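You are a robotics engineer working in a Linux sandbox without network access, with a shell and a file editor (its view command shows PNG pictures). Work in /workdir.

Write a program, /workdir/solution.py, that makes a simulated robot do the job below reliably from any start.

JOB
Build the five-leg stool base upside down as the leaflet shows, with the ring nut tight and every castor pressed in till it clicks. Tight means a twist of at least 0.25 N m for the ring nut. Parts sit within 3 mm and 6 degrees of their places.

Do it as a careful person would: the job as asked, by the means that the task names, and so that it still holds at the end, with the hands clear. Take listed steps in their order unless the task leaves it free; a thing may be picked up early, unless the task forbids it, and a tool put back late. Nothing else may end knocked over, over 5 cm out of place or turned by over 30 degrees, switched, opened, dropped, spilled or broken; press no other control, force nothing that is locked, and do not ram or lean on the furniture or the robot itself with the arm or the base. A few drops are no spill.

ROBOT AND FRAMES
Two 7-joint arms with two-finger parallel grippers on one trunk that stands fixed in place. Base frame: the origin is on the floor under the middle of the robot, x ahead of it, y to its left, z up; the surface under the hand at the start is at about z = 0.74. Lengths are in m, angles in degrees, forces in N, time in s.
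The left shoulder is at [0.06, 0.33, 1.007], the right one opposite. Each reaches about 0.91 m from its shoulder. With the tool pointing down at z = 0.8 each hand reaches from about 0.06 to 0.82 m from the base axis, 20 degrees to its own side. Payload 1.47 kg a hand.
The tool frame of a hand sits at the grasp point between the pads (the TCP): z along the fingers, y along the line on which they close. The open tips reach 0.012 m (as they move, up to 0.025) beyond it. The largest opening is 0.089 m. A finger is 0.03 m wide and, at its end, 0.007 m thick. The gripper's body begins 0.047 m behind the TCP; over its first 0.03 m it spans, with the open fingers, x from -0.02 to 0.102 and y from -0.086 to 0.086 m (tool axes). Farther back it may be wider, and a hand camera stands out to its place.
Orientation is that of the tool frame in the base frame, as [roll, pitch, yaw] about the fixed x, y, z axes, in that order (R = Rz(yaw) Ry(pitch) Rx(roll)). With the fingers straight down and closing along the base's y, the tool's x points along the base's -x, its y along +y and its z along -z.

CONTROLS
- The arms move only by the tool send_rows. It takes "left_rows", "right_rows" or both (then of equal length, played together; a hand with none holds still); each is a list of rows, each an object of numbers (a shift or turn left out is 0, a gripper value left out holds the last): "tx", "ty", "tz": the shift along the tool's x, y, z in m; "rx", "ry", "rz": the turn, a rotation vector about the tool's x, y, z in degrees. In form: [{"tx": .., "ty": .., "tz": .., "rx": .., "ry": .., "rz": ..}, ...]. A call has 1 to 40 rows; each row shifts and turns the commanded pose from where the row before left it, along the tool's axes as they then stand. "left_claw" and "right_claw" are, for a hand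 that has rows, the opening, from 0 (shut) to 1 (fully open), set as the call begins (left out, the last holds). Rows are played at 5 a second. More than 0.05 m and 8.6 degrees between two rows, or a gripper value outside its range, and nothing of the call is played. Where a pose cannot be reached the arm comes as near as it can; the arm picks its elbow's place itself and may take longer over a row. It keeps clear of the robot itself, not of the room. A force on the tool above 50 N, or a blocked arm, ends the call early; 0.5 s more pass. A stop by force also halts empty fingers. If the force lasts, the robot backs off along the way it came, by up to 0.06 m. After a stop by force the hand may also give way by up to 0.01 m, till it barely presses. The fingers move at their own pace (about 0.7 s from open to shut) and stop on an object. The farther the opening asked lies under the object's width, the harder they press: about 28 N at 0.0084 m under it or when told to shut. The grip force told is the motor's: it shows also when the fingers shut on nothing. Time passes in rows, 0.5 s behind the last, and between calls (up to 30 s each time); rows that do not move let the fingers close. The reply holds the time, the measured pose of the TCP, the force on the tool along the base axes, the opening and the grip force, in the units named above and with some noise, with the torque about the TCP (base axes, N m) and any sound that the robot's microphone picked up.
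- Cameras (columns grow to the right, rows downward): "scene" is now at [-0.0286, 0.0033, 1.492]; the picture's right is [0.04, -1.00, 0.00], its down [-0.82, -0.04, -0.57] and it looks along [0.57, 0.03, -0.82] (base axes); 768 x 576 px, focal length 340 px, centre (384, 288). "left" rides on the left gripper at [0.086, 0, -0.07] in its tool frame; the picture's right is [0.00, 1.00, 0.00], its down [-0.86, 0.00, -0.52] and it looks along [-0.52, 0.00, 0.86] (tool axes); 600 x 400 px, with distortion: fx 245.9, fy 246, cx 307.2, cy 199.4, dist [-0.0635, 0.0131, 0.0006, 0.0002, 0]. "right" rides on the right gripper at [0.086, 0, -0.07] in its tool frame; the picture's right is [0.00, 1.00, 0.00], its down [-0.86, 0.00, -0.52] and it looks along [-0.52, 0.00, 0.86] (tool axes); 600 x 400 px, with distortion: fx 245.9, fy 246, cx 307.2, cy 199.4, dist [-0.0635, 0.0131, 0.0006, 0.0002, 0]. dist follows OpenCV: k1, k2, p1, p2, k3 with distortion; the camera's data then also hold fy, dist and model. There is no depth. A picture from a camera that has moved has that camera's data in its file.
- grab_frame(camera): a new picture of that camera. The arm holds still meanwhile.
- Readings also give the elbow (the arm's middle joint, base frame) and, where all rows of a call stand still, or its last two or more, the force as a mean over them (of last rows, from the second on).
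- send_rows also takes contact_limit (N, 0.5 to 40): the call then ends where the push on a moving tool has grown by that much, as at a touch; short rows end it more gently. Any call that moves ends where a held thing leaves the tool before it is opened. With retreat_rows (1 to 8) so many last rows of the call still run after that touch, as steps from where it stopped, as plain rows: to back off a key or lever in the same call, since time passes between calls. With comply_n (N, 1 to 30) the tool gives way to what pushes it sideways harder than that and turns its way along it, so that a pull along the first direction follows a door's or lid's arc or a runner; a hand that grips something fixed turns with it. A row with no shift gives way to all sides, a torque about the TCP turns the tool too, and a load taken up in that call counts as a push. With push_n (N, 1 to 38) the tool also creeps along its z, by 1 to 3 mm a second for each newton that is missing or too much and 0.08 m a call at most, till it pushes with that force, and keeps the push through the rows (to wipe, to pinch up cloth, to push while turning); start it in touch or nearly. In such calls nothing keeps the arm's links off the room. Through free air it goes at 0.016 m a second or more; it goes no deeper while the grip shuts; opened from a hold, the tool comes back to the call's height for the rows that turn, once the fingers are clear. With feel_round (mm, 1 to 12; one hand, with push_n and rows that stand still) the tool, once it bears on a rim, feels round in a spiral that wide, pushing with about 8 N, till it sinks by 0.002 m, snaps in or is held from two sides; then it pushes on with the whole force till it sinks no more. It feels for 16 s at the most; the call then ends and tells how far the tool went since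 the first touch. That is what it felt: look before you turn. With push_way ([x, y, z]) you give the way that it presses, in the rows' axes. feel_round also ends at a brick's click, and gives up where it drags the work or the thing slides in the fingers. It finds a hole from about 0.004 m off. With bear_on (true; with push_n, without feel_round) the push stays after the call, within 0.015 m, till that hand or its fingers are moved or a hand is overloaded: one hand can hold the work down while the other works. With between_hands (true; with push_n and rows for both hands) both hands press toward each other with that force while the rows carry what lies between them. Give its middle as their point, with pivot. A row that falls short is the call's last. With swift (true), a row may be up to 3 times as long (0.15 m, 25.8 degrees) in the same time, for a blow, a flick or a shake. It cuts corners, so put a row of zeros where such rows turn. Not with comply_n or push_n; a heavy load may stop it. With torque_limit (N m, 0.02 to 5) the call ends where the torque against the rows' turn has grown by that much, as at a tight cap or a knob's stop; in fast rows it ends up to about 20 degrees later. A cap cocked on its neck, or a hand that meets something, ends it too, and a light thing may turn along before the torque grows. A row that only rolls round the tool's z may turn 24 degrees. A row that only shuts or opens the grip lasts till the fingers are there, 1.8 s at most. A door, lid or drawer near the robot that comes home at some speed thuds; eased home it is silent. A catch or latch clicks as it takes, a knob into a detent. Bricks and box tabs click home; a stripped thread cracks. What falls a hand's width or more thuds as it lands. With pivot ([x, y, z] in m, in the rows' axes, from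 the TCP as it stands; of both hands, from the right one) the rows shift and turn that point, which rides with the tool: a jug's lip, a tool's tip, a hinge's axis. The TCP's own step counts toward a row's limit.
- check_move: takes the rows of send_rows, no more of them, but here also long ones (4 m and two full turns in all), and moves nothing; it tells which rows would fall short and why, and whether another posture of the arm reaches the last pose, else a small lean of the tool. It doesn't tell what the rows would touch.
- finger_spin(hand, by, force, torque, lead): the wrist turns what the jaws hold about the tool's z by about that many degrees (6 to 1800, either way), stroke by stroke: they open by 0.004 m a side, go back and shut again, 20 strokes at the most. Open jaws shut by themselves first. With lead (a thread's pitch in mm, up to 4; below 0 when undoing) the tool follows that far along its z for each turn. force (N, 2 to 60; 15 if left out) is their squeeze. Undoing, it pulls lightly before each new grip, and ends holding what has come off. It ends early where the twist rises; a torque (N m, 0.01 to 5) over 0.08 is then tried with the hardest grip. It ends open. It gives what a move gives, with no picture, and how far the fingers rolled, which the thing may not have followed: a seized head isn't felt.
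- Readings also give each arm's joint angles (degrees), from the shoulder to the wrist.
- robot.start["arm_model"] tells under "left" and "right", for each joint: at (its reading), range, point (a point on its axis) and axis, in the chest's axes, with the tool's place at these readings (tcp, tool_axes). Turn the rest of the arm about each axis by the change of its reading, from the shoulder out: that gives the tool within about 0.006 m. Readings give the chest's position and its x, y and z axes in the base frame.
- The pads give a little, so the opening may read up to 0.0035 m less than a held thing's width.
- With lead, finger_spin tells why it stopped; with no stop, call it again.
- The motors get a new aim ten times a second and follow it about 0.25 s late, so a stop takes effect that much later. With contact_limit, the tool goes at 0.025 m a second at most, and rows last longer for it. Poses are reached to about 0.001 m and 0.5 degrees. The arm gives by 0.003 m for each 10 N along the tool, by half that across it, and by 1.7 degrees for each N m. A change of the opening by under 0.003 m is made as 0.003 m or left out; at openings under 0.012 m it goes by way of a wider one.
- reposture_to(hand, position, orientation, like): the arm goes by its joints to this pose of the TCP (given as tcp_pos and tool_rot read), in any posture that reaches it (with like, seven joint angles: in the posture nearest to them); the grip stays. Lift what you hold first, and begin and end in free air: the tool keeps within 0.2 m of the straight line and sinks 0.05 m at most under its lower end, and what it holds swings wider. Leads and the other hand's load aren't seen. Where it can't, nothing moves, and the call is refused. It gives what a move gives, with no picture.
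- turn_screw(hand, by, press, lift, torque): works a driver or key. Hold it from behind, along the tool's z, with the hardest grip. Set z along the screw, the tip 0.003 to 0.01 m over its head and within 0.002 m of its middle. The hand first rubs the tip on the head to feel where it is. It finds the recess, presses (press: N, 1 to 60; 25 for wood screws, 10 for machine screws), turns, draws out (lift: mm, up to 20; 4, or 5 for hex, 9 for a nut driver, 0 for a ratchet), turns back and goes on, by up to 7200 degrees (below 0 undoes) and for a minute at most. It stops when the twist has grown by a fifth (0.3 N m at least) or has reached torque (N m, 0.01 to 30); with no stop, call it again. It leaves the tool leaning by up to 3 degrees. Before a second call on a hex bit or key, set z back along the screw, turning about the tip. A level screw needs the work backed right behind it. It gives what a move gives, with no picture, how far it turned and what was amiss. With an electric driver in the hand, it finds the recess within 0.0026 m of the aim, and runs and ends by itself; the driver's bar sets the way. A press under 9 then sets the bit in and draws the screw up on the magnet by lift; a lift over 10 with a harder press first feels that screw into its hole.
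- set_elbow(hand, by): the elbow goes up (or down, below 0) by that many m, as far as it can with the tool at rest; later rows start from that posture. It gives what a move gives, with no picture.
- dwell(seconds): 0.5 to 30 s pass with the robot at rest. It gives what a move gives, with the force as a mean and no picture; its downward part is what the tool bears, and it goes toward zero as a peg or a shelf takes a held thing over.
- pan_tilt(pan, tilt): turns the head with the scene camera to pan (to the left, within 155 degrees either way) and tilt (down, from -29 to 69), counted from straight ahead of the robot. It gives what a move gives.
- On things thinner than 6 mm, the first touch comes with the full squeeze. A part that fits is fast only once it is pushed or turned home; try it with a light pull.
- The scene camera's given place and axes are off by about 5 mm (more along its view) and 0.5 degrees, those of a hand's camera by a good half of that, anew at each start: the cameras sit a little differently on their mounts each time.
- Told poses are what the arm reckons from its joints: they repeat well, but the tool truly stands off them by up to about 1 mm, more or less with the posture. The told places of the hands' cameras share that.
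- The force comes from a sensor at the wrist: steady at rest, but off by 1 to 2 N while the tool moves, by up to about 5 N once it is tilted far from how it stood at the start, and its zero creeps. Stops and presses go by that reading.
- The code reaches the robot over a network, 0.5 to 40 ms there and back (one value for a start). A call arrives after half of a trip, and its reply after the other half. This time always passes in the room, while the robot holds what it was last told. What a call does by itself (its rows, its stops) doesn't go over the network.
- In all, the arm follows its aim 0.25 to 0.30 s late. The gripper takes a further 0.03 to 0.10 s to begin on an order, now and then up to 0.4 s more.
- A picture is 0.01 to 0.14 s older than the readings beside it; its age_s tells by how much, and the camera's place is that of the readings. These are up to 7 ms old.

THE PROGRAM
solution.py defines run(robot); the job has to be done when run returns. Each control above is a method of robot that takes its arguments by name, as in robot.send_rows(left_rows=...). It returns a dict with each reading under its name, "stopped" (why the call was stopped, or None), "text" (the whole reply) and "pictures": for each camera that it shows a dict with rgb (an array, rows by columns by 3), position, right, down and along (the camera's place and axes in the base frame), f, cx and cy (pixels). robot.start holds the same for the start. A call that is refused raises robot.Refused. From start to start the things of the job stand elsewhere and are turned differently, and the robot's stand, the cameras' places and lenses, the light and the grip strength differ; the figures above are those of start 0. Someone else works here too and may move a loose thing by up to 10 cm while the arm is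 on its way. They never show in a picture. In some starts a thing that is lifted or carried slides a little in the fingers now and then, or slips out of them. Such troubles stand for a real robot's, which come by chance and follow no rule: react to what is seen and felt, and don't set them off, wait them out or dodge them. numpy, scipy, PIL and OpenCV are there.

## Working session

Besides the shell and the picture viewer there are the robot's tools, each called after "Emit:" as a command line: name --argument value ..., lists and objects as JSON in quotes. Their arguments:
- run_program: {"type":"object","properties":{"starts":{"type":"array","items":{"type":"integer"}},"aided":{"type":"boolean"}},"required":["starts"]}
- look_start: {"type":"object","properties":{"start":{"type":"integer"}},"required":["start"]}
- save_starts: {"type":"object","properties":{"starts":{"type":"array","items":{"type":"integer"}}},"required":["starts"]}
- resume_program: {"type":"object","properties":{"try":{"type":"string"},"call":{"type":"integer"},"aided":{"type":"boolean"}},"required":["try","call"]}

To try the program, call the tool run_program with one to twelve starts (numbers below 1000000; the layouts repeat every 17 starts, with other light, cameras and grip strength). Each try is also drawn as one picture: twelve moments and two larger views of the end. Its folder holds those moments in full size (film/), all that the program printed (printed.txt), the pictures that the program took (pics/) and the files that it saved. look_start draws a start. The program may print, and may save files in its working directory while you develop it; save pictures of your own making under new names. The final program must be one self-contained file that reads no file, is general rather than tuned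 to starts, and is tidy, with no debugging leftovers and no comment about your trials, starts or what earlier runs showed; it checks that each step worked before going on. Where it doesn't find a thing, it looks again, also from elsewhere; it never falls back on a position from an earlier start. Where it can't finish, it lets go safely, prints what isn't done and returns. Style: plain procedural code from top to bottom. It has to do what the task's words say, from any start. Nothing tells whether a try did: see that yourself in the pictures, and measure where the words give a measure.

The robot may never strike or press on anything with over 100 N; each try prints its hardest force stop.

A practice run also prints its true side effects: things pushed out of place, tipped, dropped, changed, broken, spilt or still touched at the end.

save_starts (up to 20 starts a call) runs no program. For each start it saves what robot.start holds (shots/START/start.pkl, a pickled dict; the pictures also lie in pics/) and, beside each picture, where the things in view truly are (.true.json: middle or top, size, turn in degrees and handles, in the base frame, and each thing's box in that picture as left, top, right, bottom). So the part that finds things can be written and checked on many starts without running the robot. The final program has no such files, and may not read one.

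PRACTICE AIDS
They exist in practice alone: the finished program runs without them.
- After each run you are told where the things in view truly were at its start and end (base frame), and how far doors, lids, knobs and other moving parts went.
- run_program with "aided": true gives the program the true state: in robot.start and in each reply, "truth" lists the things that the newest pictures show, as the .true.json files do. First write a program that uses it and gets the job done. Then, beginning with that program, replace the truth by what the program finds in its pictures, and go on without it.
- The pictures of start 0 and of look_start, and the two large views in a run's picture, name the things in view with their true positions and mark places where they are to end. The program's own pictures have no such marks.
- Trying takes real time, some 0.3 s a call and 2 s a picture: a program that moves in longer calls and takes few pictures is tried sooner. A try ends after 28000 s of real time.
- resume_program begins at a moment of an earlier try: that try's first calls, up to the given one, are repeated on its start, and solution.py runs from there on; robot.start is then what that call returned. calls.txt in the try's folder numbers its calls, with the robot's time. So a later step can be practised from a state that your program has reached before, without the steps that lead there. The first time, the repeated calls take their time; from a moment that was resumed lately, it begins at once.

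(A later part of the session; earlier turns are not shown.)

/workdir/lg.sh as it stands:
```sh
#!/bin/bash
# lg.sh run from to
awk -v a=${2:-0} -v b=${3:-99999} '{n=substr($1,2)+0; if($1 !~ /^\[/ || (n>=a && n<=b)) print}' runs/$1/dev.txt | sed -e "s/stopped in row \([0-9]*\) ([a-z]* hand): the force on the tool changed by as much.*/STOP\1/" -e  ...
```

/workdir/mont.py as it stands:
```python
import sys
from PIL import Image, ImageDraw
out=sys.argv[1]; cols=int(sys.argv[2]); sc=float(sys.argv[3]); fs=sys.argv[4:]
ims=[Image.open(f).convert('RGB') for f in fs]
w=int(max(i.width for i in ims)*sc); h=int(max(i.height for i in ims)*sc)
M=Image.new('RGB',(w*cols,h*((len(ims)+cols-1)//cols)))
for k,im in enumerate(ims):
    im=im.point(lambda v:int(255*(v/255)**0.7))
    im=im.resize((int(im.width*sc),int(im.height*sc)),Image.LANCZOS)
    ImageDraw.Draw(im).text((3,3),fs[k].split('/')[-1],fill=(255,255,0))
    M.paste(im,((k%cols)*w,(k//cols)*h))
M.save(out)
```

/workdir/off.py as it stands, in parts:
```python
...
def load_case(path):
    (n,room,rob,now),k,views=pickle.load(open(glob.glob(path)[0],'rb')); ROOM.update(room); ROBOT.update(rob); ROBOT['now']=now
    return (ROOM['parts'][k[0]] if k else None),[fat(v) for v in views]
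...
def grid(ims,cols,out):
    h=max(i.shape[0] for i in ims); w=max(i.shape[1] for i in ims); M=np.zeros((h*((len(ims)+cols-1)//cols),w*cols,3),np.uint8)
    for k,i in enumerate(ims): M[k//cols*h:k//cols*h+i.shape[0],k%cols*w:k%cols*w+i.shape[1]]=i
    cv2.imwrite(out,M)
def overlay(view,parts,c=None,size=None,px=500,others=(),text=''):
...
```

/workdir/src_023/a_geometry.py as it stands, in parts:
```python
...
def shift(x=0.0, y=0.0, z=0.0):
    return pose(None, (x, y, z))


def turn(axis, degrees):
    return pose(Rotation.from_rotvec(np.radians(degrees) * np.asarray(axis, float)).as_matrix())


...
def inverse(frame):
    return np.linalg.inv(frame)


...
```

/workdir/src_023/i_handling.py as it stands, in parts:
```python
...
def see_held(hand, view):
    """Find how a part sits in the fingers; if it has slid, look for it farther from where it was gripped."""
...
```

View /workdir/runs/023_start90/film.png

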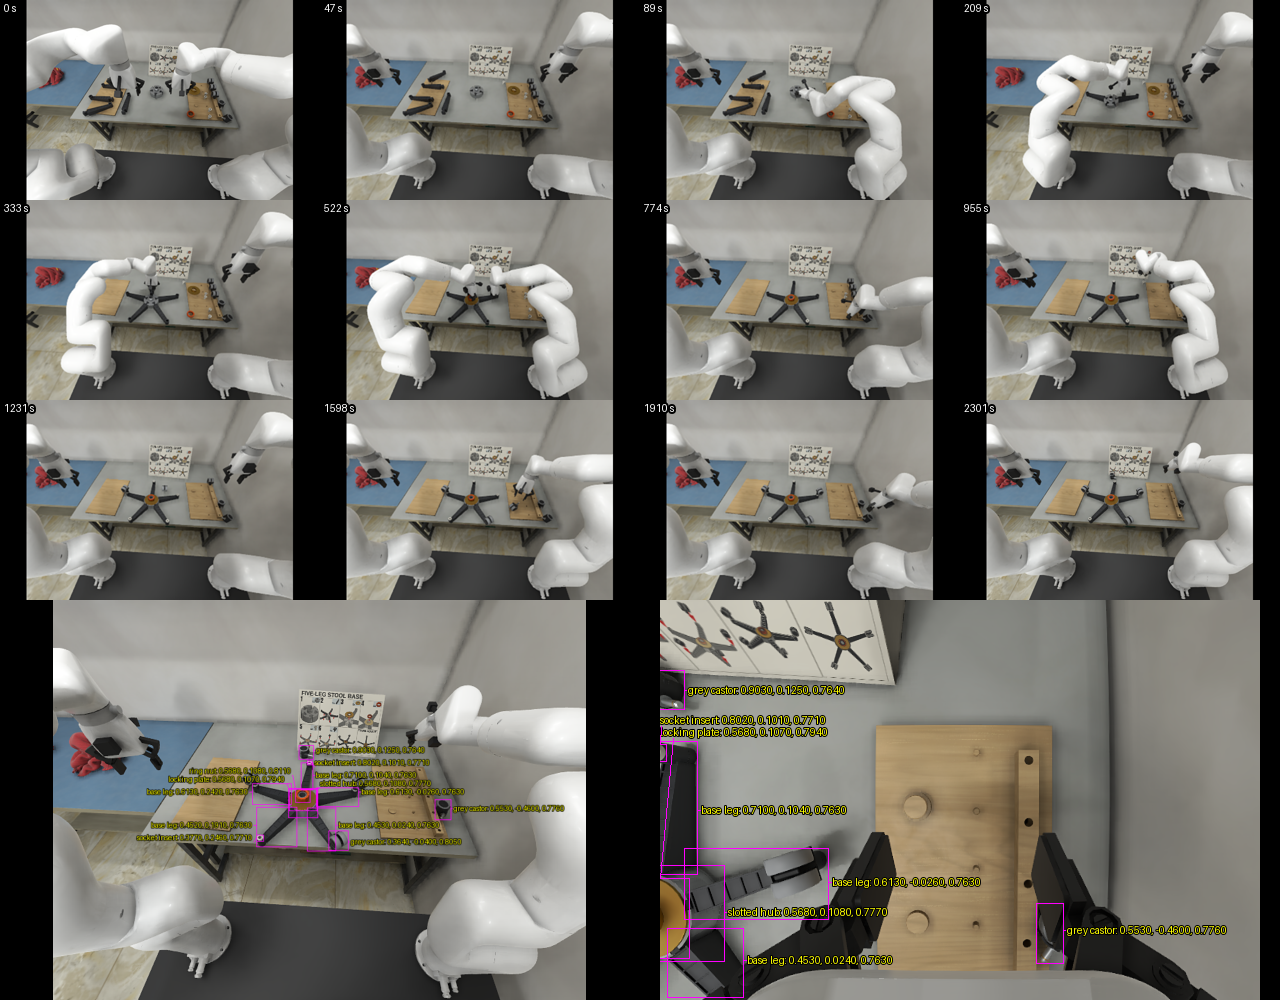

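```bash
cd /workdir; ./lg.sh 023_start90 634 760 150 | grep "^[0-9]" | grep -v "{cl\|gripped\|POSTURE\|right {} F\|left {} F"; echo ....; ./lg.sh 023_start90 987 1231 170 | grep "^[0-9]" | grep -v "POSTURE"
```

```text
634 FIT_CASTOR castor
634 grip right castor [620.2 -427.7 755.1] [-.1 0 1] fit cost .5 lean 27 w 48
639 see castor True [.57] [.2 -.5 0 0 0 -.3]
645 put [782.8 0 744.1] [-.8 0 .7] lean 19 cost 5.5 
647 held castor [.52] .52 [1.6 -.9 -2.6 -.2 1.3 -.1] w 48.0
651 HUNT castor
666 fit castor 4 .47 [-.9 0 .5] 
706 FAILED hunt the castor is not to be found
706 FAILED fit_castor the castor is not to be found
706 RECOVER castor
707 dwell right {seconds: 1} F [-.4 .5 .2] w 62.0 z 1119.7 Tz -.01 
707 FIND_STOOL
716 see hub True [.66] [-.1 -.1 0 0 0 0]
716 HUNT castor
732 fit castor 4 .56 [-.8 0 .6] 
732 found castor .56 [2.8 .7 -.2 .1 -3.4 0] False
732 FIT_CASTOR castor
732 grip right castor [785.6 .7 743.9] [-.8 0 .6] fit cost .5 lean 22 w 48
736 see castor True [.47] [-.1 .3 2 0 -.3 -.2]
742 line_up leg [375.6 -32.5 763.7] lean 30 cost .0
744 held castor [.41] .42 [-.2 -.8 2.6 -.9 -.8 0] w 48.0
744 see leg True [.52] [1.3 1.9 0 0 0 -.2]
747 held castor [.43] .43 [.8 -1.3 1.7 -.5 .4 -.2] w 48.0
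747 see leg True [.56] [-.7 .5 0 0 0 .1]
750 held castor [.44] .44 [1 -1.4 1.6 -.4 .4 -.2] w 48.0
750 see leg True [.56] [0 .2 0 0 0 0]
750 offset [-.1 .2 60]
752 lowered [1.3 .5 2]
752 press [1.3 .5 2] turn [0 -.4 -.1]
757 FIT_CASTOR castor
757 grip right castor [788.5 -427.7 755.4] [-.1 0 1] fit cost .5 lean 27 w 48
....
987 FIT_CASTOR castor
987 HUNT castor
1001 fit castor 4 .49 [0 .9 -.4] 
1001 found castor .49 [1.2 .3 1.2 -.5 -.7 .3] None
1001 grip right castor [424.6 -428.2 794.9] [0 .9 -.4] fetch cost 3.3 lean 0 w 60
1005 see castor True [.51] [-.3 -.3 .1 .2 .3 -.2]
1007 right {cl: 5} F [-.7 .7 .5] w 70.0 z 781.2 Tz -.02 
1008 gripped True w 55.6
1011 put [502.9 -23.7 764] [0 1 0] lean 22 cost 12.9 
1013 held castor [.53] .53 [-.5 1.4 -2.2 -1.8 1 3.8] w 55.6
1015 right {cl: 3} F [-.5 .7 .3] w 55.6 z 772.9 Tz .08 STOP10
1017 HUNT castor
1029 fit castor 4 .57 [0 1 0] 
1029 found castor .57 [0 -1.8 .1 -.6 .3 .2] None
1029 grip left castor [503 -25.5 764.1] [0 1 0] carry cost 1.0 lean 44 w 54
1034 see castor True [.66] [.5 -.5 .9 .2 .1 .1]
1036 left {cl: 5} F [.7 -.7 -.5] w 65.9 z 773.1 Tz .1 
1037 gripped True w 54.5
1041 line_up leg [805.1 107.7 763.6] lean 45 cost 5.7
1043 held castor [.17] .42 [-10.1 .2 16.6 .5 5.6 0] w 52.8
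1043 see leg True [.55] [-3 -.4 0 0 0 .5]
1046 held castor [.52] .52 [-6.2 -1 4.1 .6 -4.6 -1.1] w 52.8
1046 see leg True [.62] [.6 1.1 0 0 0 -.5]
1049 held castor [.46] .46 [-1.3 -.2 2 -.3 0 -.2] w 52.8
1049 see leg True [.64] [-.3 .1 0 0 0 -.1]
1052 held castor [.5] .5 [-6.1 -.4 4.7 -.2 -5.1 -.7] w 52.8
1052 see leg True [.61] [-.1 0 0 0 0 0]
1053 offset [0 .2 59.4]
1055 left {cl: 5 cn: 2} F [1.1 0 -.2] w 52.8 z 852.4 Tz -.03 STOP6
1056 left {cl: 15 cn: 2} F [.5 -.2 -.3] w 52.8 z 850.7 Tz -.04 STOP6
1057 left {cl: 15 cn: 2} F [.4 -.6 -1.2] w 52.8 z 847.3 Tz -.02 STOP7
1058 left {push_n: 8 feel_round: 4 push_way: [.75 0 .66]} F [.8 .7 1] w 52.8 z 834.4 Tz -.03 the left tool went since the first touch: [.0011 .0038 -.0113] | stopped in r
1059 left {cl: 15 cn: 2} F [1.5 .7 6.7] w 52.8 z 833.5 Tz .0 
1059 lowered [6.1 -1.8 6.3]
1061 SWIVEL castor
1061 grip left castor [802.4 108.3 765.1] [0 0 1] fit cost .5 lean 30 w 48
1066 see castor False [.18 .18 .18 .21 .16 .21 .18] [0 0 0 0 0 0]
1066 FAILED swivel the castor is not where it was
1066 FAILED fit_castor the castor is not where it was
1066 RECOVER castor
1067 dwell right {seconds: 1} F [-.3 .5 .4] w 72.0 z 1120.2 Tz -.01 
1069 FIND_STOOL
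1078 see hub True [.65] [0 .3 0 0 0 .1]
1078 HUNT castor
1092 fit castor 4 .59 [-.3 -.2 .9] 
1092 found castor .59 [-.9 -11.1 14.3 -18.8 11.4 1.6] None
1092 FIT_CASTOR castor
1092 grip left castor [801.5 97.2 779.3] [-.3 -.2 .9] carry cost 1.2 lean 28 w 48
1097 see castor True [.63] [.1 .5 .5 .3 0 -.1]
1099 left {cl: 5} F [.5 -.6 -.4] w 60.1 z 840.5 Tz .04 
1100 gripped True w 48.4
1103 put [444.3 -106.4 744.1] [-.8 0 .7] lean 4 cost 5.5 
1105 held castor [.51] .51 [-.3 .4 -1.3 .3 0 .2] w 48.4
1107 left {cl: 3} F [.6 -.3 -.3] w 48.4 z 783.3 Tz .0 STOP11
1109 HUNT castor
1122 fit castor 4 .54 [-.8 0 .6] 
1122 found castor .54 [-2.2 .8 -.1 -1.2 2.7 .3] None
1122 grip left castor [442.1 -105.6 743.9] [-.8 0 .6] fit cost .5 lean 22 w 48
1127 see castor True [.54] [.2 -.8 .9 -.1 -.1 0]
1129 left {cl: 5} F [.5 -.1 -.4] w 59.2 z 780.4 Tz -.02 
1130 gripped True w 48.0
1133 line_up leg [805.1 108.4 763.5] lean 30 cost .0
1135 held castor [.55] .55 [-.5 -.4 5.4 0 .2 -.2] w 48.0
1135 see leg True [.56] [-3.6 -1.3 0 0 0 -1]
1138 held castor [.55] .55 [-.4 -.5 4.6 0 -.2 -.1] w 48.0
1138 see leg True [.61] [.1 1 0 0 0 -.2]
1141 held castor [.55] .55 [-.7 -.3 4.3 0 -1.2 -.3] w 48.0
1141 see leg True [.6] [.1 .5 0 0 0 -.1]
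1144 held castor [.48] .48 [-3.4 -.5 5.1 .1 -4.7 -.3] w 48.0
1144 see leg True [.61] [-.1 .1 0 0 0 -.1]
1145 offset [0 .4 59.8]
1147 left {cl: 5 cn: 2} F [.2 -.7 .2] w 48.0 z 841.0 Tz .03 STOP10
1148 left {cl: 15 cn: 2} F [-1.1 -.3 5.1] w 48.0 z 838.5 Tz .02 
1148 lowered [2.3 -1 4]
1148 press [2.3 -1 4] turn [-.6 -.9 .1]
1149 left {} F [-2.7 .7 11.7] w 48.0 z 838.0 Tz .01 
1150 left {} F [-5.4 1.7 16.6] w 48.0 z 837.6 Tz .0 
1151 left {} F [-4.8 2.1 19] w 48.0 z 836.6 Tz .0 
1152 left {} F [-3.2 1.3 21.3] w 48.0 z 836.0 Tz -.01 
1153 left {} F [-1.3 1.3 22.8] w 48.0 z 835.6 Tz -.01 
1154 left {} F [-2.7 1.7 25.3] w 48.0 z 835.0 Tz -.01 
1155 left {} F [-3.1 1.2 26.9] w 48.0 z 834.8 Tz .01 
1156 left {} F [-4.8 1.7 29] w 48.0 z 834.6 Tz .02 
1157 left {} F [-3.2 .5 3.2] w 48.0 z 835.1 Tz -.01 stops so far: 1 | stopped in row 3 (left hand): the arm was blocked; the commanded pose is now the measured one
1158 left {} F [-7.5 2.1 10] w 48.0 z 834.8 Tz -.01 stops so far: 1
1159 left {} F [-6.6 1.8 15.1] w 48.0 z 834.4 Tz .0 stops so far: 1
1160 left {} F [-8.2 2.5 19.3] w 48.0 z 834.1 Tz -.01 stops so far: 1
1161 left {} F [-7.9 2.1 22.6] w 48.0 z 833.9 Tz .0 stops so far: 1
1162 left {} F [-6.6 2 23.9] w 48.0 z 833.7 Tz .0 stops so far: 1
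1163 left {} F [-5.7 2.1 25.2] w 48.0 z 833.5 Tz -.01 stops so far: 1
1164 left {} F [-5.2 1.6 26.9] w 48.0 z 833.3 Tz .0 stops so far: 1
1165 left {} F [-3.8 1.5 28.3] w 48.0 z 833.2 Tz .0 stops so far: 1
1166 left {} F [-2.9 .2 2.5] w 48.0 z 833.8 Tz .01 stops so far: 2 | stopped in row 3 (left hand): the arm was blocked; the commanded pose is now the measured one
1173 left {cl: 4} F [.7 -.4 -.4] w 14.0 z 871.6 Tz .03 stops so far: 2
1177 tamp castor -21.1
1177 FAILED fit_castor the castor did not click
1177 RECOVER castor
1178 dwell right {seconds: 1} F [-1.1 .7 .3] w 72.0 z 1120.1 Tz -.01 stops so far: 2
1180 FIND_STOOL
1189 see hub True [.68] [.4 -.2 0 0 0 -.1]
1189 HUNT castor
1204 fit castor 4 .1 [-.4 0 .9] 
1204 found castor .49 [76.2 -16.3 1.5 -89.2 12.3 -9.2] False
1204 LOOK_AGAIN
```

```bash
cd /workdir; ls runs/023_start90/o11[345]*; python mont.py /tmp/m.png 2 0.85 runs/023_start90/o1135held.jpg runs/023_start90/o1144held.jpg runs/023_start90/o1144see.jpg runs/023_start90/o1052held.jpg
```

```text
runs/023_start90/o1135held.jpg
runs/023_start90/o1135see.jpg
runs/023_start90/o1138held.jpg
runs/023_start90/o1138see.jpg
runs/023_start90/o1141held.jpg
runs/023_start90/o1141see.jpg
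runs/023_start90/o1144held.jpg
runs/023_start90/o1144see.jpg
```

View /tmp/m.png

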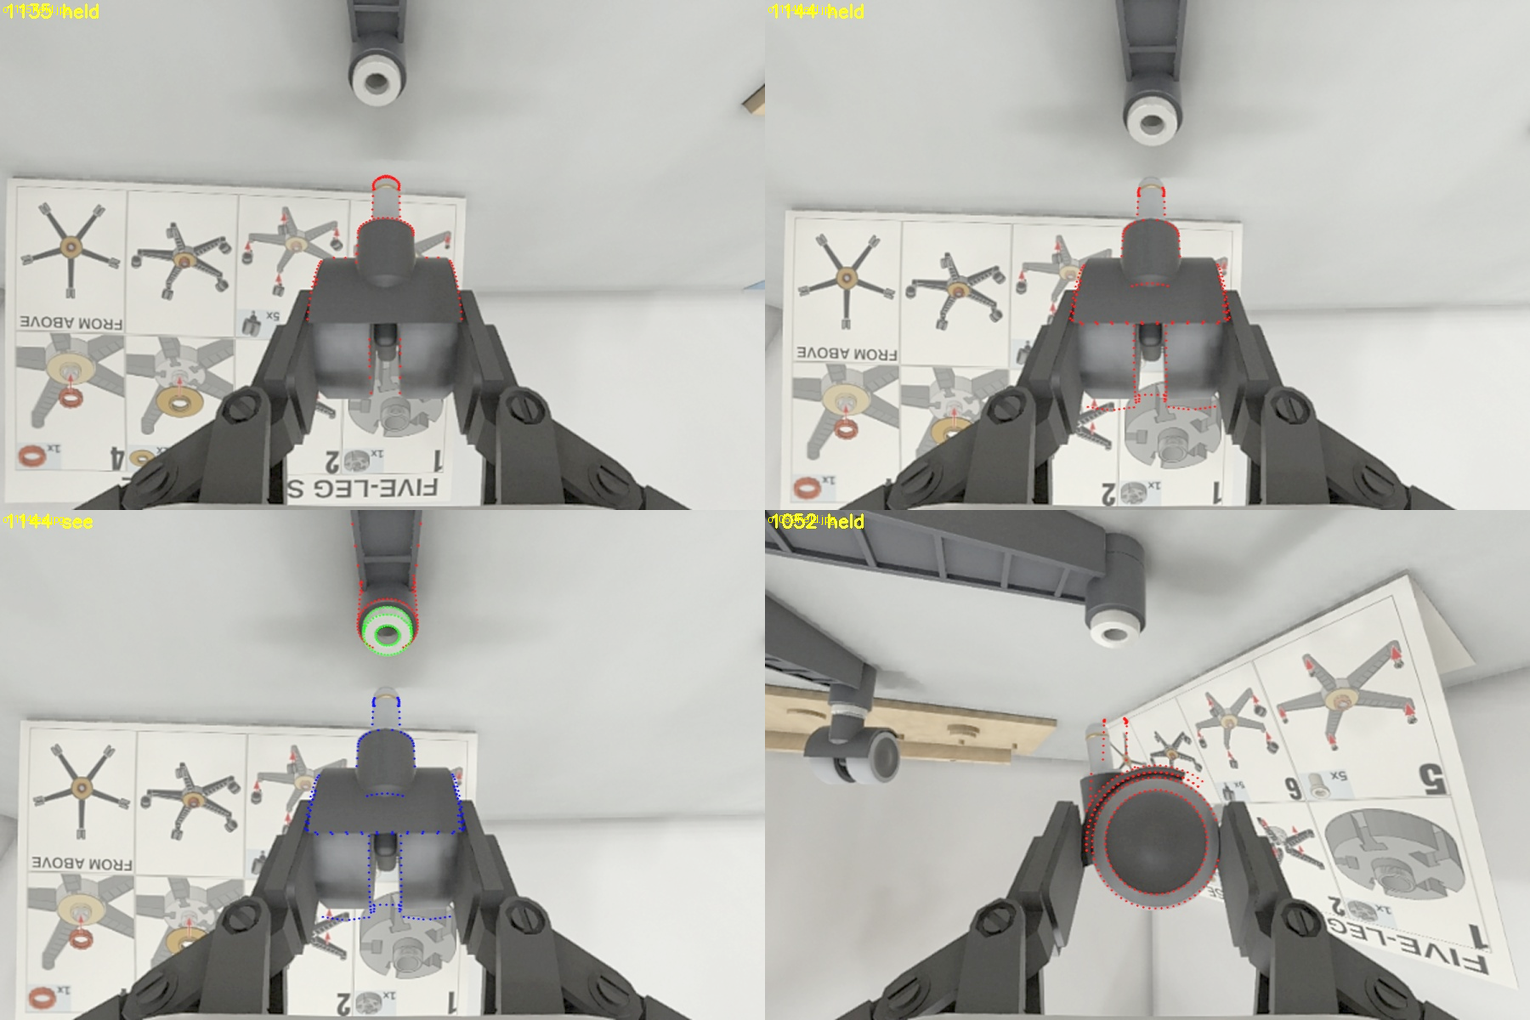

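```bash
cd /workdir; grep -n "FAILED\|FIT_CASTOR" runs/023_start99/dev.txt | cut -c1-100 | sed 's/ real [0-9]* cpu [0-9]*//g' | awk '{printf "%s | ", $0} END {print ""}'; grep -c "tamp castor" runs/02[23]*/dev.txt | tr '\n' ' '; grep -h "tamp castor" runs/02[23]*/dev.txt; grep -h "  press" runs/02[23]*/dev.txt | wc -l
```

```text
72:[164 t252] FAILED fit_leg the leg was not gripped well | 282:[562 t891] FIT_CASTOR castor | 309:[618 t996] FIT_CASTOR castor | 340:[678 t1113] FIT_CASTOR castor | 362:[707 t1183] FAILED fit_castor the castor did not go in | 379:[777 t1289] FIT_CASTOR castor | 414:[847 t1439] FIT_CASTOR castor | 459:[971 t1661] FAILED fit_castor the castor did not click | 467:[996 t1697] FIT_CASTOR castor | 487:[1025 t1754] FIT_CASTOR castor | 517:[1092 t1914] FAILED fit_castor the castor is not in its socket | 529:[1128 t1972] FIT_CASTOR castor | 561:[1189 t2110] FAILED swivel the castor is not where it was | 562:[1189 t2110] FAILED fit_castor the castor is not where it was | 572:[1255 t2191] FIT_CASTOR castor | 576:[1259 t2201] FAILED swivel the castor is not where it was | 577:[1259 t2201] FAILED fit_castor the castor is not where it was | 585:[1285 t2235] FIT_CASTOR castor | 589:[1289 t2248] FAILED swivel the castor is not where it was | 590:[1289 t2248] FAILED fit_castor the castor is not where it was | 598:[1315 t2280] FIT_CASTOR castor | 602:[1319 t2292] FAILED swivel the castor is not where it was | 603:[1319 t2292] FAILED fit_castor the castor is not where it was | 
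runs/022_start68/dev.txt:0 runs/022_start69/dev.txt:0 runs/022_start74/dev.txt:0 runs/022_start76/dev.txt:0 runs/022_start77/dev.txt:1 runs/022_start78/dev.txt:0 runs/022_start79/dev.txt:0 runs/022_start80/dev.txt:0 runs/022_start81/dev.txt:0 runs/022_start82/dev.txt:0 runs/023_start83/dev.txt:0 runs/023_start84/dev.txt:0 runs/023_start87/dev.txt:0 runs/023_start88/dev.txt:0 runs/023_start89/dev.txt:0 runs/023_start90/dev.txt:1 runs/023_start92/dev.txt:0 runs/023_start94/dev.txt:0 runs/023_start97/dev.txt:0 runs/023_start99/dev.txt:1 [608 t935]     tamp castor -20.5
[1177 t2223]     tamp castor -21.1
[971 t1661]     tamp castor -19.9
97
```

View /workdir/runs/023_start99/film.png

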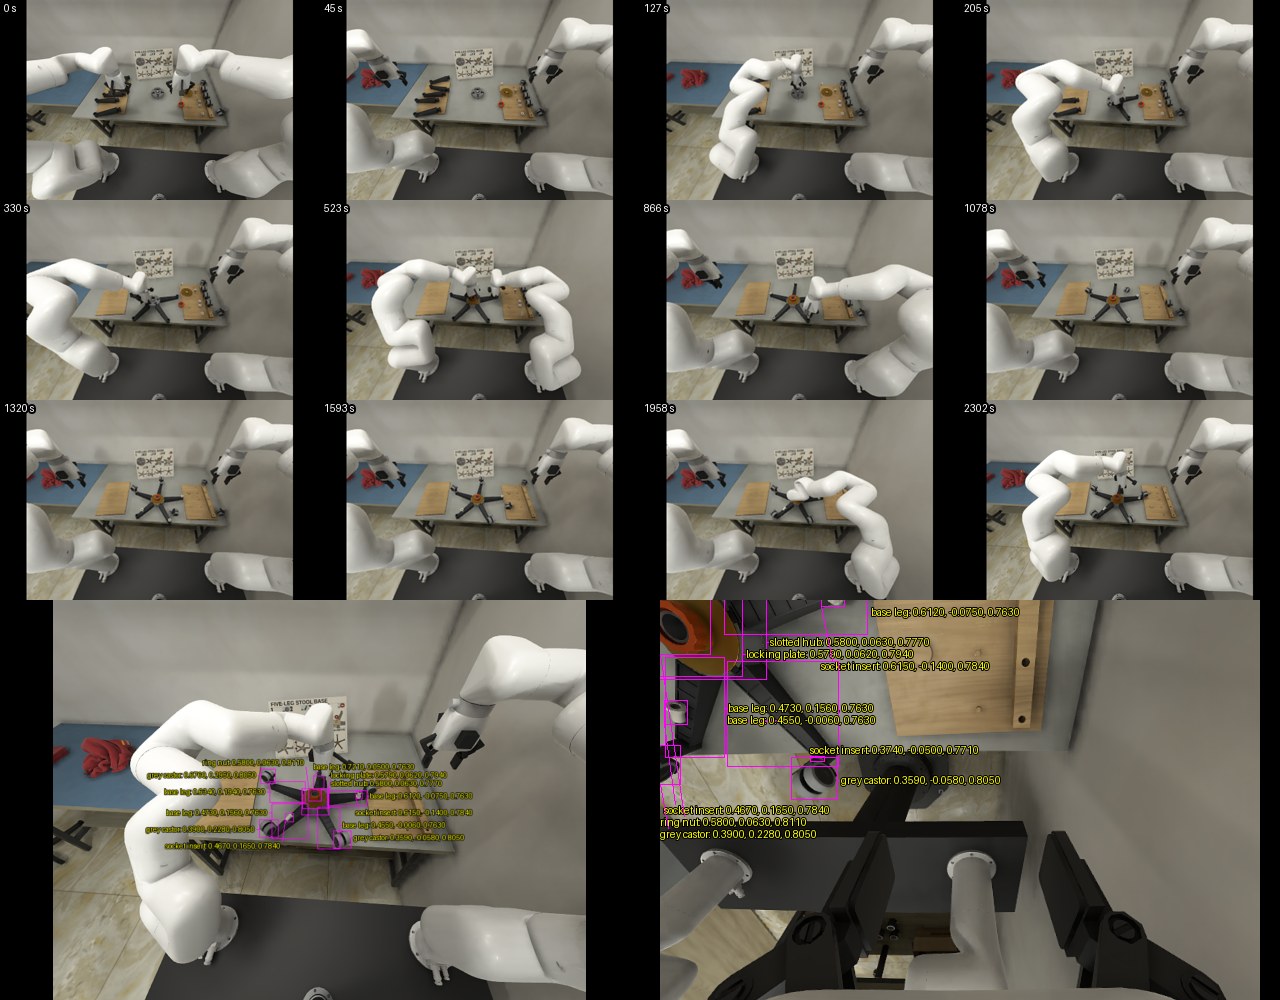

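```bash
cd /workdir; ./lg.sh 023_start99 380 562 150 | grep "^[0-9]" | grep "FIT_\|line_up\|height\|tamp\|lowered\|FAIL\|put"; echo ....; ./lg.sh 023_start99 678 780 200 | grep "^[0-9]" | grep -v "POSTURE"
```

```text
387 put [505 -80 740] [0 0 1] lean 0 cost 4.0 
407 line_up leg [639.9 325.5 764.3] lean 0 cost .0
420 lowered [-.3 .1 .6]
424 height insert 2.3 [.57 .58 .59] .69
424 FIT_INSERT insert
435 put [505 -80 740] [0 0 1] lean 0 cost 5.2 
454 line_up leg [802.8 99.7 764.3] lean 15 cost .0
466 lowered [-.1 0 -.4]
470 height insert 5.6 [.51 .51 .48] .68
480 tamp insert 1.0
480 FIT_INSERT insert
491 line_up leg [374.9 240.2 764.3] lean 0 cost .0
497 lowered [-.3 -.2 -.6]
501 height insert 2.6 [.57 .58 .54] .68
510 tamp insert 1.5
510 FIT_INSERT insert
521 line_up leg [638.3 -124.6 764.7] lean 0 cost .0
530 lowered [-.9 .6 0]
534 height insert 2.1 [.44 .45 .45] .76
534 FIT_INSERT insert
544 line_up leg [374.4 -38.9 764.3] lean 15 cost .0
550 lowered [-.5 -.3 0]
554 height insert 5.3 [.52 .52 .5] .7
562 tamp insert 1.5
562 FIT_CASTOR castor
....
678 FIT_CASTOR castor
678 grip right castor [525.2 -386 754.1] [-.1 0 1] fit cost 1.2 lean 3 w 48
683 see castor True [.59] [1.3 1 0 0 0 -.4]
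685 right {cl: 5} F [-.2 .1 .1] w 59.2 z 823.0 Tz -.01 
686 gripped True w 48.0
689 line_up leg [374.2 238.2 762.5] lean 0 cost .0
691 held castor [.25] .25 [.3 -.7 2.9 .2 0 -.2] w 48.0
691 see leg True [.49] [-.1 -1.5 0 0 0 0]
694 held castor [.24] .24 [-1.2 -.3 -1.2 .2 0 -.1] w 48.0
694 see leg True [.44 .4 .45 .44 .45 .48 .46] [.2 0 0 0 0 0]
697 held castor [.23] .23 [-1.9 -.7 -2.8 .5 0 -.3] w 48.0
697 see leg True [.39 .33 .42 .39 .38 .32 .41] [-.2 -.4 0 0 0 -.3]
700 held castor [.25] .25 [-1.9 -.6 -4.4 .4 0 0] w 48.0
700 see leg True [.37 .44 .46 .37 .39 .39 .44] [.6 .5 0 0 0 .5]
700 offset [.4 .4 61.4]
702 right {cl: 5 cn: 2} F [.1 -.3 -.1] w 48.0 z 849.1 Tz -.01 STOP5
703 right {push_n: 8 feel_round: 4 push_way: [0 -.01 1]} F [3.5 -6.2 9] w 48.0 z 846.5 Tz -.02 the right tool went since the first touch: [-.0016 -.0031 -.0021]
704 right {cl: 15 cn: 2} F [1.2 -1.6 -.2] w 48.0 z 844.8 Tz .02 heard: snap | STOP5
705 right {cl: 15 cn: 2} F [.6 -1.6 .3] w 48.0 z 844.6 Tz -.01 STOP5
706 right {push_n: 8 feel_round: 4 push_way: [0 -.02 1]} F [-2 1 6.8] w 48.0 z 844.6 Tz -.01 the right tool went since the first touch: [-.0005 -.0031 .0001] | heard: pop
707 right {cl: 15 cn: 2} F [-.2 -.4 1] w 48.0 z 844.7 Tz .02 heard: snap | STOP5
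707 lowered [.1 -1.4 16.8]
707 FAILED fit_castor the castor did not go in
707 RECOVER castor
708 dwell right {seconds: 1} F [-1.7 1 .2] w 48.0 z 844.8 Tz -.02 
709 right {cl: 15} F [1.5 -1.2 -13] w 48.0 z 892.0 Tz -.07 
709 FIND_STOOL
710 reposture_to right {} F [.2 -.3 -1] w 48.0 z 1120.7 Tz -.01 heard: pop thud
719 see hub False [.07 .08 .1 .08 .07 .09 .07] [0 0 0 0 0 0]
758 see hub True [.49] [-2.1 0 0 0 0 -1.5]
759 put [445 -282.3 753.8] [-.5 0 .9] lean 30 cost 2.5 
761 held castor [.19] .19 [-1.9 -.6 -4.4 .4 0 0] w 48.0
763 right {cl: 3} F [0 .3 -.1] w 48.0 z 830.9 Tz -.03 STOP2
765 HUNT castor
777 fit castor 4 .07 [-.5 0 .9] 
777 found castor .51 [11.7 239.7 32.8 158.2 1.1 -1] False
777 FIT_CASTOR castor
777 grip left castor [456.7 -42.6 786.6] [.8 0 -.6] carry cost 1.0 lean 8 w 48
```

```bash
cd /workdir; ./lg.sh 023_start99 847 1200 170 | grep "^[0-9]" | grep -v "POSTURE\|{cl: 5}\|gripped\|dwell\|FIND_ST\|see hub\|RECOVER\|HUNT"
```

```text
847 FIT_CASTOR castor
853 REFUSED reposture_to it found no way there; nothing moved
855 REFUSED reposture_to it found no way there; nothing moved
857 REFUSED reposture_to it found no way there; nothing moved
859 REFUSED reposture_to it found no way there; nothing moved
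861 REFUSED reposture_to it found no way there; nothing moved
901 found castor .42 [0 -3.8 -2.5 3.9 1.1 -.8] False
901 grip right castor [492 -521.7 804.9] [.5 0 -.9] fetch cost 1.8 lean 15 w 52
905 see castor True [.48] [-.7 1.9 2.6 -.3 0 0]
911 put [525 -275.5 763.4] [1 0 0] lean 43 cost 11.6 
913 held castor [.42] .42 [-3.4 1.5 13.8 .5 13.6 -1.5] w 48.0
915 right {cl: 3} F [0 -.3 .5] w 48.0 z 793.9 Tz .03 STOP10
929 fit castor 4 .43 [-1 0 0] 
929 found castor .43 [-.7 8.4 33.2 -1.4 -179.9 2.1] None
929 grip left castor [524.3 -267.1 796.6] [-1 0 0] fit cost .5 lean 60 w 48
934 see castor True [.47] [-.8 -.5 0 0 0 -.7]
940 line_up leg [404 222.4 763.8] lean 30 cost .0
942 held castor [.38] .38 [-1.2 -.2 -1.5 -.5 .9 -.2] w 48.0
942 see leg True [.66] [1.3 -3.6 0 0 0 1.3]
945 held castor [.37] .38 [-1.1 -.2 -1.4 -.3 .9 .1] w 48.0
945 see leg True [.49] [1.2 -.9 0 0 0 0]
948 held castor [.37] .37 [-1.1 -.5 -1.5 -.4 .7 0] w 48.0
948 see leg True [.45 .64] [.6 3.3 0 0 0 .8]
951 held castor [.35] .36 [-1.2 -.1 -1.4 -.4 .7 0] w 48.0
951 see leg True [.5] [.2 -1.2 0 0 0 -.2]
952 offset [-.9 .1 59.7]
954 left {cl: 5 cn: 2} F [.2 -.5 -2] w 48.0 z 837.7 Tz -.02 STOP8
955 left {cl: 15 cn: 2} F [-.2 -.6 -.1] w 48.0 z 836.9 Tz .0 STOP4
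956 left {cl: 15 cn: 2} F [-.9 -.4 .3] w 48.0 z 836.8 Tz -.03 STOP3
957 left {cl: 15 cn: 2} F [.2 -.8 -1.2] w 48.0 z 837.0 Tz -.01 STOP4
957 lowered [1 -.4 6.5]
957 press [1 -.4 6.5] turn [.5 .8 .2]
958 left {} F [-4.6 1.3 17.9] w 48.0 z 836.7 Tz -.02 
959 left {} F [-5.8 1.2 25.1] w 48.0 z 836.6 Tz -.03 
960 left {} F [-4.8 1.5 28.8] w 48.0 z 836.2 Tz -.03 
967 left {cl: 4} F [-.1 -.3 -.7] w 13.6 z 868.6 Tz .02 
971 tamp castor -19.9
971 FAILED fit_castor the castor did not click
996 fit castor 4 .13 [.2 0 1] 
996 found castor .53 [-4.4 5.5 -2 25.2 -23.7 175.8] False
996 FIT_CASTOR castor
996 grip left castor [398.6 220.6 761.8] [-.4 0 .9] fit cost .5 lean 8 w 48
1000 see castor True [.59] [-.3 .8 .8 .2 -.1 .1]
1006 line_up leg [404.6 222.8 763.7] lean 30 cost .0
1008 held castor [.46] .46 [-.8 -.4 .6 -.4 -1 -.3] w 48.0
1008 see leg True [.66] [.9 -4 0 0 0 1]
1011 held castor [.49] .49 [-.7 -.1 .7 -.2 -1.1 .1] w 48.0
1011 see leg True [.52] [.9 -.7 0 0 0 0]
1014 held castor [.46] .46 [-.8 -.2 .6 -.2 -1 .1] w 48.0
1014 see leg True [.64] [-.8 1 0 0 0 .1]
1017 held castor [.44] .44 [-.6 -.5 .5 -.2 -.9 .1] w 48.0
1017 see leg True [.59] [.6 -.3 0 0 0 0]
1018 offset [-.4 .3 59.8]
1020 left {cl: 5 cn: 2} F [-.7 .4 0] w 48.0 z 834.0 Tz .0 STOP10
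1020 lowered [-.2 .8 1.9]
1020 press [-.2 .8 1.9] turn [.1 .2 .3]
1021 left {} F [-4.8 2.5 16.8] w 48.0 z 833.6 Tz -.03 
1022 left {} F [-6.5 2.1 22.7] w 48.0 z 832.3 Tz -.06 heard: snap
1025 FIT_CASTOR castor
1041 fit castor 4 .45 [.3 1 -.2] 
1041 found castor .45 [18.9 -21.9 -6.5 5.3 -3.7 18.2] None
1041 grip right castor [842.9 -475.1 775.9] [.3 1 -.2] fetch cost 2.5 lean 48 w 56
1045 see castor True [.49] [-.1 .2 1 -.4 0 .1]
1052 put [457.2 -268.1 763.4] [1 0 0] lean 33 cost 9.8 
1054 held castor [.61] .61 [-1.7 .9 .4 -1.3 -2.3 -.9] w 52.4
1056 right {cl: 3} F [.1 -.2 1.4] w 52.4 z 791.8 Tz -.01 STOP10
1070 fit castor 4 .49 [1 0 -.1] 
1070 found castor .49 [.1 1.4 4.8 -4.7 3.4 .3] None
1070 grip right castor [457.4 -266.7 768.3] [1 0 -.1] carry cost 1.2 lean 52 w 48
1074 see castor True [.55] [.8 -1 1 -.2 -.4 .7]
1081 line_up leg [627.1 -170.1 763.7] lean 45 cost 4.4
1083 held castor [.19] .33 [-17.7 .2 12.4 -.3 -15.5 -.5] w 48.4
1083 see leg True [.45] [-.4 3 0 0 0 1.4]
1086 held castor [.33] .45 [-.4 .1 .9 -.1 .2 -.6] w 48.4
1086 see leg True [.44 .28 .31 .41 .41 .37 .39] [.8 .7 0 0 0 -.3]
1086 offset [-.2 .2 59.5]
1088 right {cl: 5 cn: 2} F [.3 -.1 .4] w 48.4 z 850.6 Tz .01 STOP7
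1089 right {cl: 15 cn: 2} F [-.1 -.1 .8] w 48.0 z 849.4 Tz .04 STOP5
1090 right {cl: 15 cn: 2} F [-.1 -.8 1.7] w 48.0 z 848.5 Tz .03 STOP5
1091 right {push_n: 8 feel_round: 4 push_way: [.52 0 .85]} F [.2 4.3 5.2] w 48.0 z 843.4 Tz -.03 the right tool went since the first touch: [.0024 -.006 -.0049]
1092 right {cl: 15 cn: 2} F [-.5 1.2 4.8] w 48.0 z 832.9 Tz .02 
1092 lowered [4.9 -7.9 -2.1]
1092 FAILED fit_castor the castor is not in its socket
1094 right {cl: 15} F [.1 -.5 -.2] w 48.0 z 880.1 Tz .0 
1106 put [725 -4.5 751.4] [1 0 0] lean 61 cost .0 
1108 held castor [.28] .37 [-7.9 -1.7 5.3 1.2 -10.1 2] w 48.0
1110 right {cl: 3} F [.7 -.9 .6] w 48.0 z 791.0 Tz .09 STOP4
1128 fit castor 4 .52 [.8 0 -.6] 
1128 found castor .52 [.2 -18.3 36.3 38 0 .3] None
1128 FIT_CASTOR castor
1128 grip right castor [725.2 -22.8 787.8] [.8 0 -.6] carry cost 1.0 lean 9 w 48
1133 see castor True [.57] [.4 -.6 .3 .1 -.1 -.2]
1139 put [457.2 -71.9 751.4] [1 0 0] lean 29 cost 12.2 
1141 held castor [.53] .53 [.1 .8 -1 -.1 .1 0] w 48.0
1143 right {cl: 3} F [.4 0 .5] w 48.0 z 775.6 Tz -.01 STOP10
1157 fit castor 4 .49 [1 0 -.1] 
1157 found castor .49 [.9 -1.7 5.8 4.5 3.4 .1] None
1157 grip right castor [458.2 -73.6 757.2] [1 0 -.1] carry cost 1.2 lean 52 w 48
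1161 see castor True [.57] [.2 -.4 1 .1 -.2 -.1]
1167 line_up leg [630.3 -169 763.6] lean 45 cost 4.4
1169 held castor [.2] .31 [-14.6 .1 14.2 -.6 -11.6 -.2] w 48.0
1169 see leg True [.28 .28 .54] [.5 2.2 0 0 0 .5]
1172 held castor [.28] .34 [.3 -.2 1.6 0 -1.1 -.4] w 48.0
1172 see leg True [.53] [.3 .6 0 0 0 -.1]
1175 held castor [.28] .34 [-.4 -.4 1.9 .3 -1.4 -1.9] w 48.0
1175 see leg True [.56] [-.9 -.6 0 0 0 .3]
1178 held castor [.3] .33 [-.6 -.6 1.6 .3 -.1 -.4] w 48.0
1178 see leg True [.3 .5] [0 .2 0 0 0 0]
1178 offset [-.1 -.6 60.3]
1180 right {cl: 5 cn: 2} F [.2 -1.8 .4] w 48.0 z 858.3 Tz .03 STOP5
1181 right {cl: 15 cn: 2} F [.8 -3.4 8] w 48.0 z 843.3 Tz .08 
1182 right {cl: 15 cn: 2} F [1.9 -6 10.2] w 48.0 z 839.5 Tz .04 
1182 lowered [5.4 -9 1.7]
1184 SWIVEL castor
1184 grip right castor [632.6 -166.1 765.1] [0 0 1] fit cost .2 lean 15 w 48
1189 see castor False [.24 .25 .23 .23 .24 .24 .24] [0 0 0 0 0 0]
1189 FAILED swivel the castor is not where it was
1189 FAILED fit_castor the castor is not where it was
```

```bash
cd /workdir; d=runs/023_start99; python mont.py /tmp/m.png 3 0.6 $d/o0700held.jpg $d/o0719see.jpg $d/o0758see.jpg $d/o0951see.jpg $d/o1017see.jpg $d/o1086see.jpg $d/o1178see.jpg $d/o1189see.jpg $d/o0761held.jpg
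```

```text
Traceback (most recent call last):
  File "/workdir/mont.py", line 4, in <module>
    ims=[Image.open(f).convert('RGB') for f in fs]
         ~~~~~~~~~~^^^
FileNotFoundError: [Errno 2] No such file or directory: 'runs/023_start99/o0719see.jpg'
```

View /tmp/m.png

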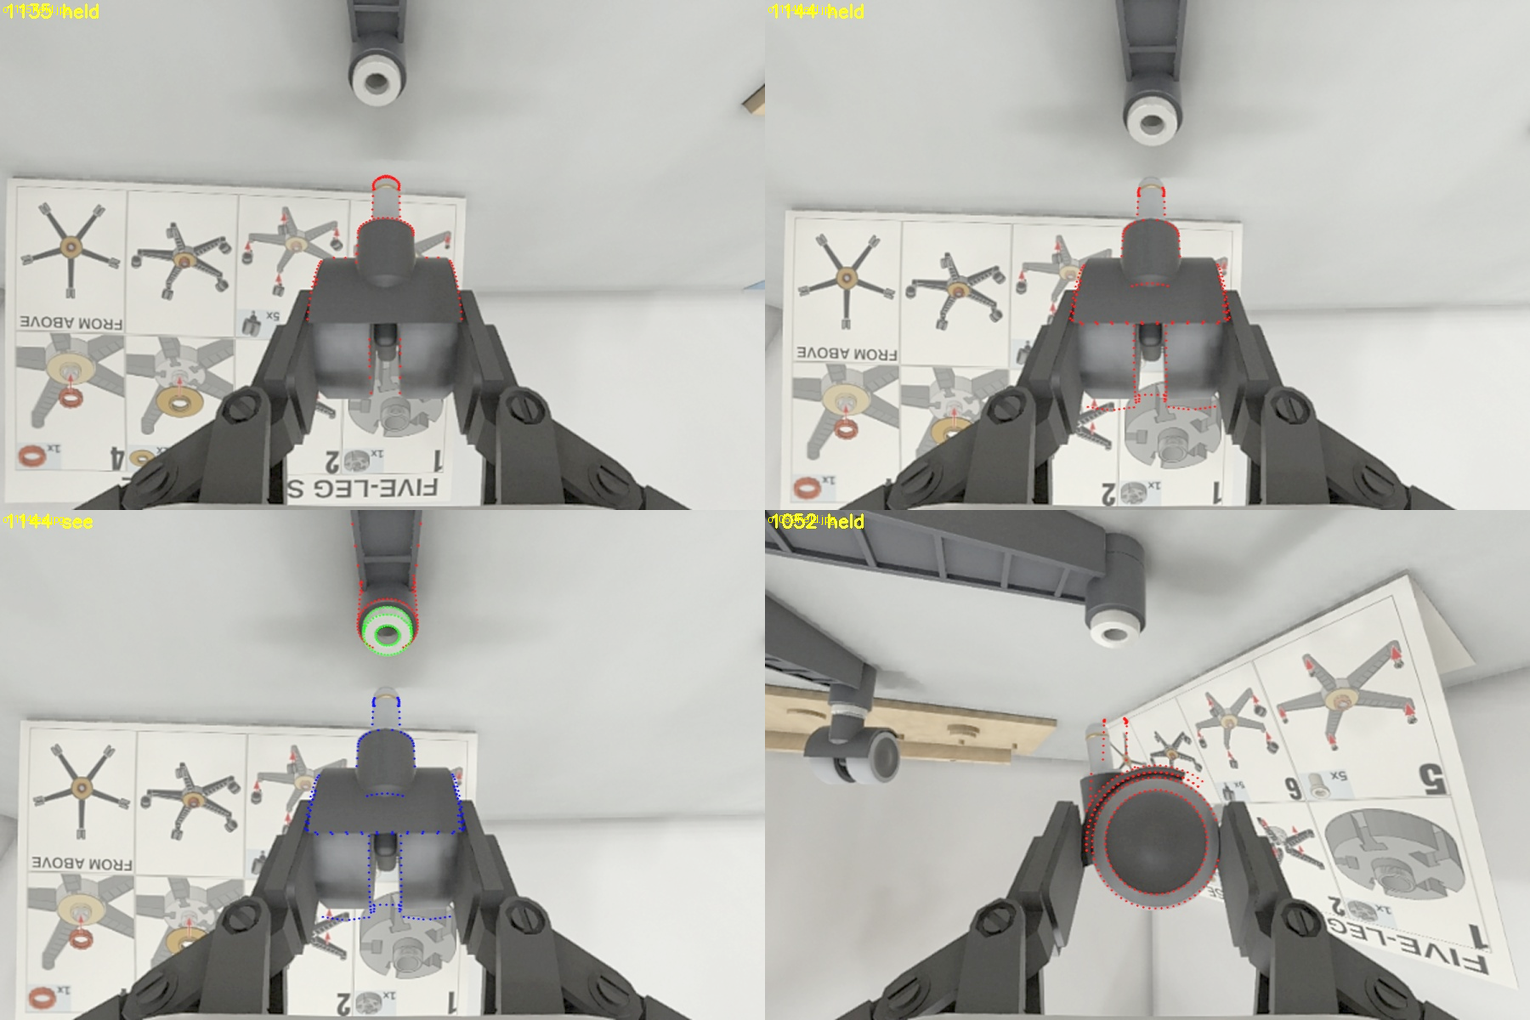

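```bash
cd /workdir; d=runs/023_start99; python mont.py /tmp/m.png 3 0.6 $d/o0700held.jpg $d/o0951see.jpg $d/o1017see.jpg $d/o1086see.jpg $d/o1178see.jpg $d/o0761held.jpg
```

```text
(no output)
```

View /tmp/m.png

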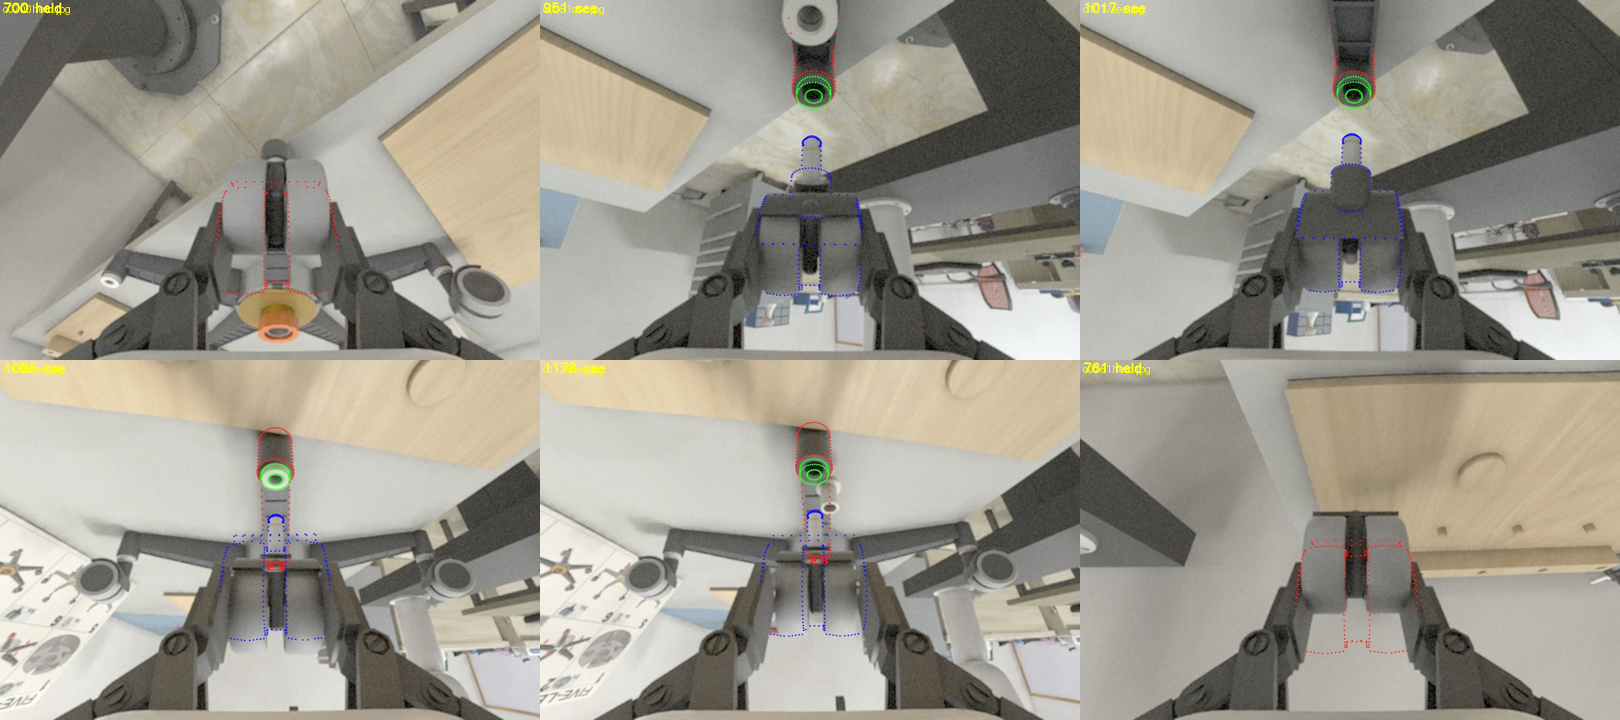

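```bash
cd /workdir
cat > t29.py <<'EOF'
exec(open('off.py').read())
ims=[]
for p in ('runs/023_start90/c1138held.pkl','runs/023_start90/c1052held.pkl','runs/023_start83/c0798held.pkl','runs/023_start83/c0830held.pkl'):
    part,views=load_case(p); v=views[0]; h=v['camera']
    if '1052' in p: part['gripped']=part['gripped']@WHEEL@turn(Y,8)@inverse(WHEEL)
    see_held(h,v); v['load']=[]
    c=(part['pose']@shift(0.005,0,0.035))[:3,3]
    ims.append(overlay(v,[part],c,0.085,520))
grid(ims,4,'/tmp/m.png')
EOF
export OMP_NUM_THREADS=1; python t29.py
```

```text
(no output)
```

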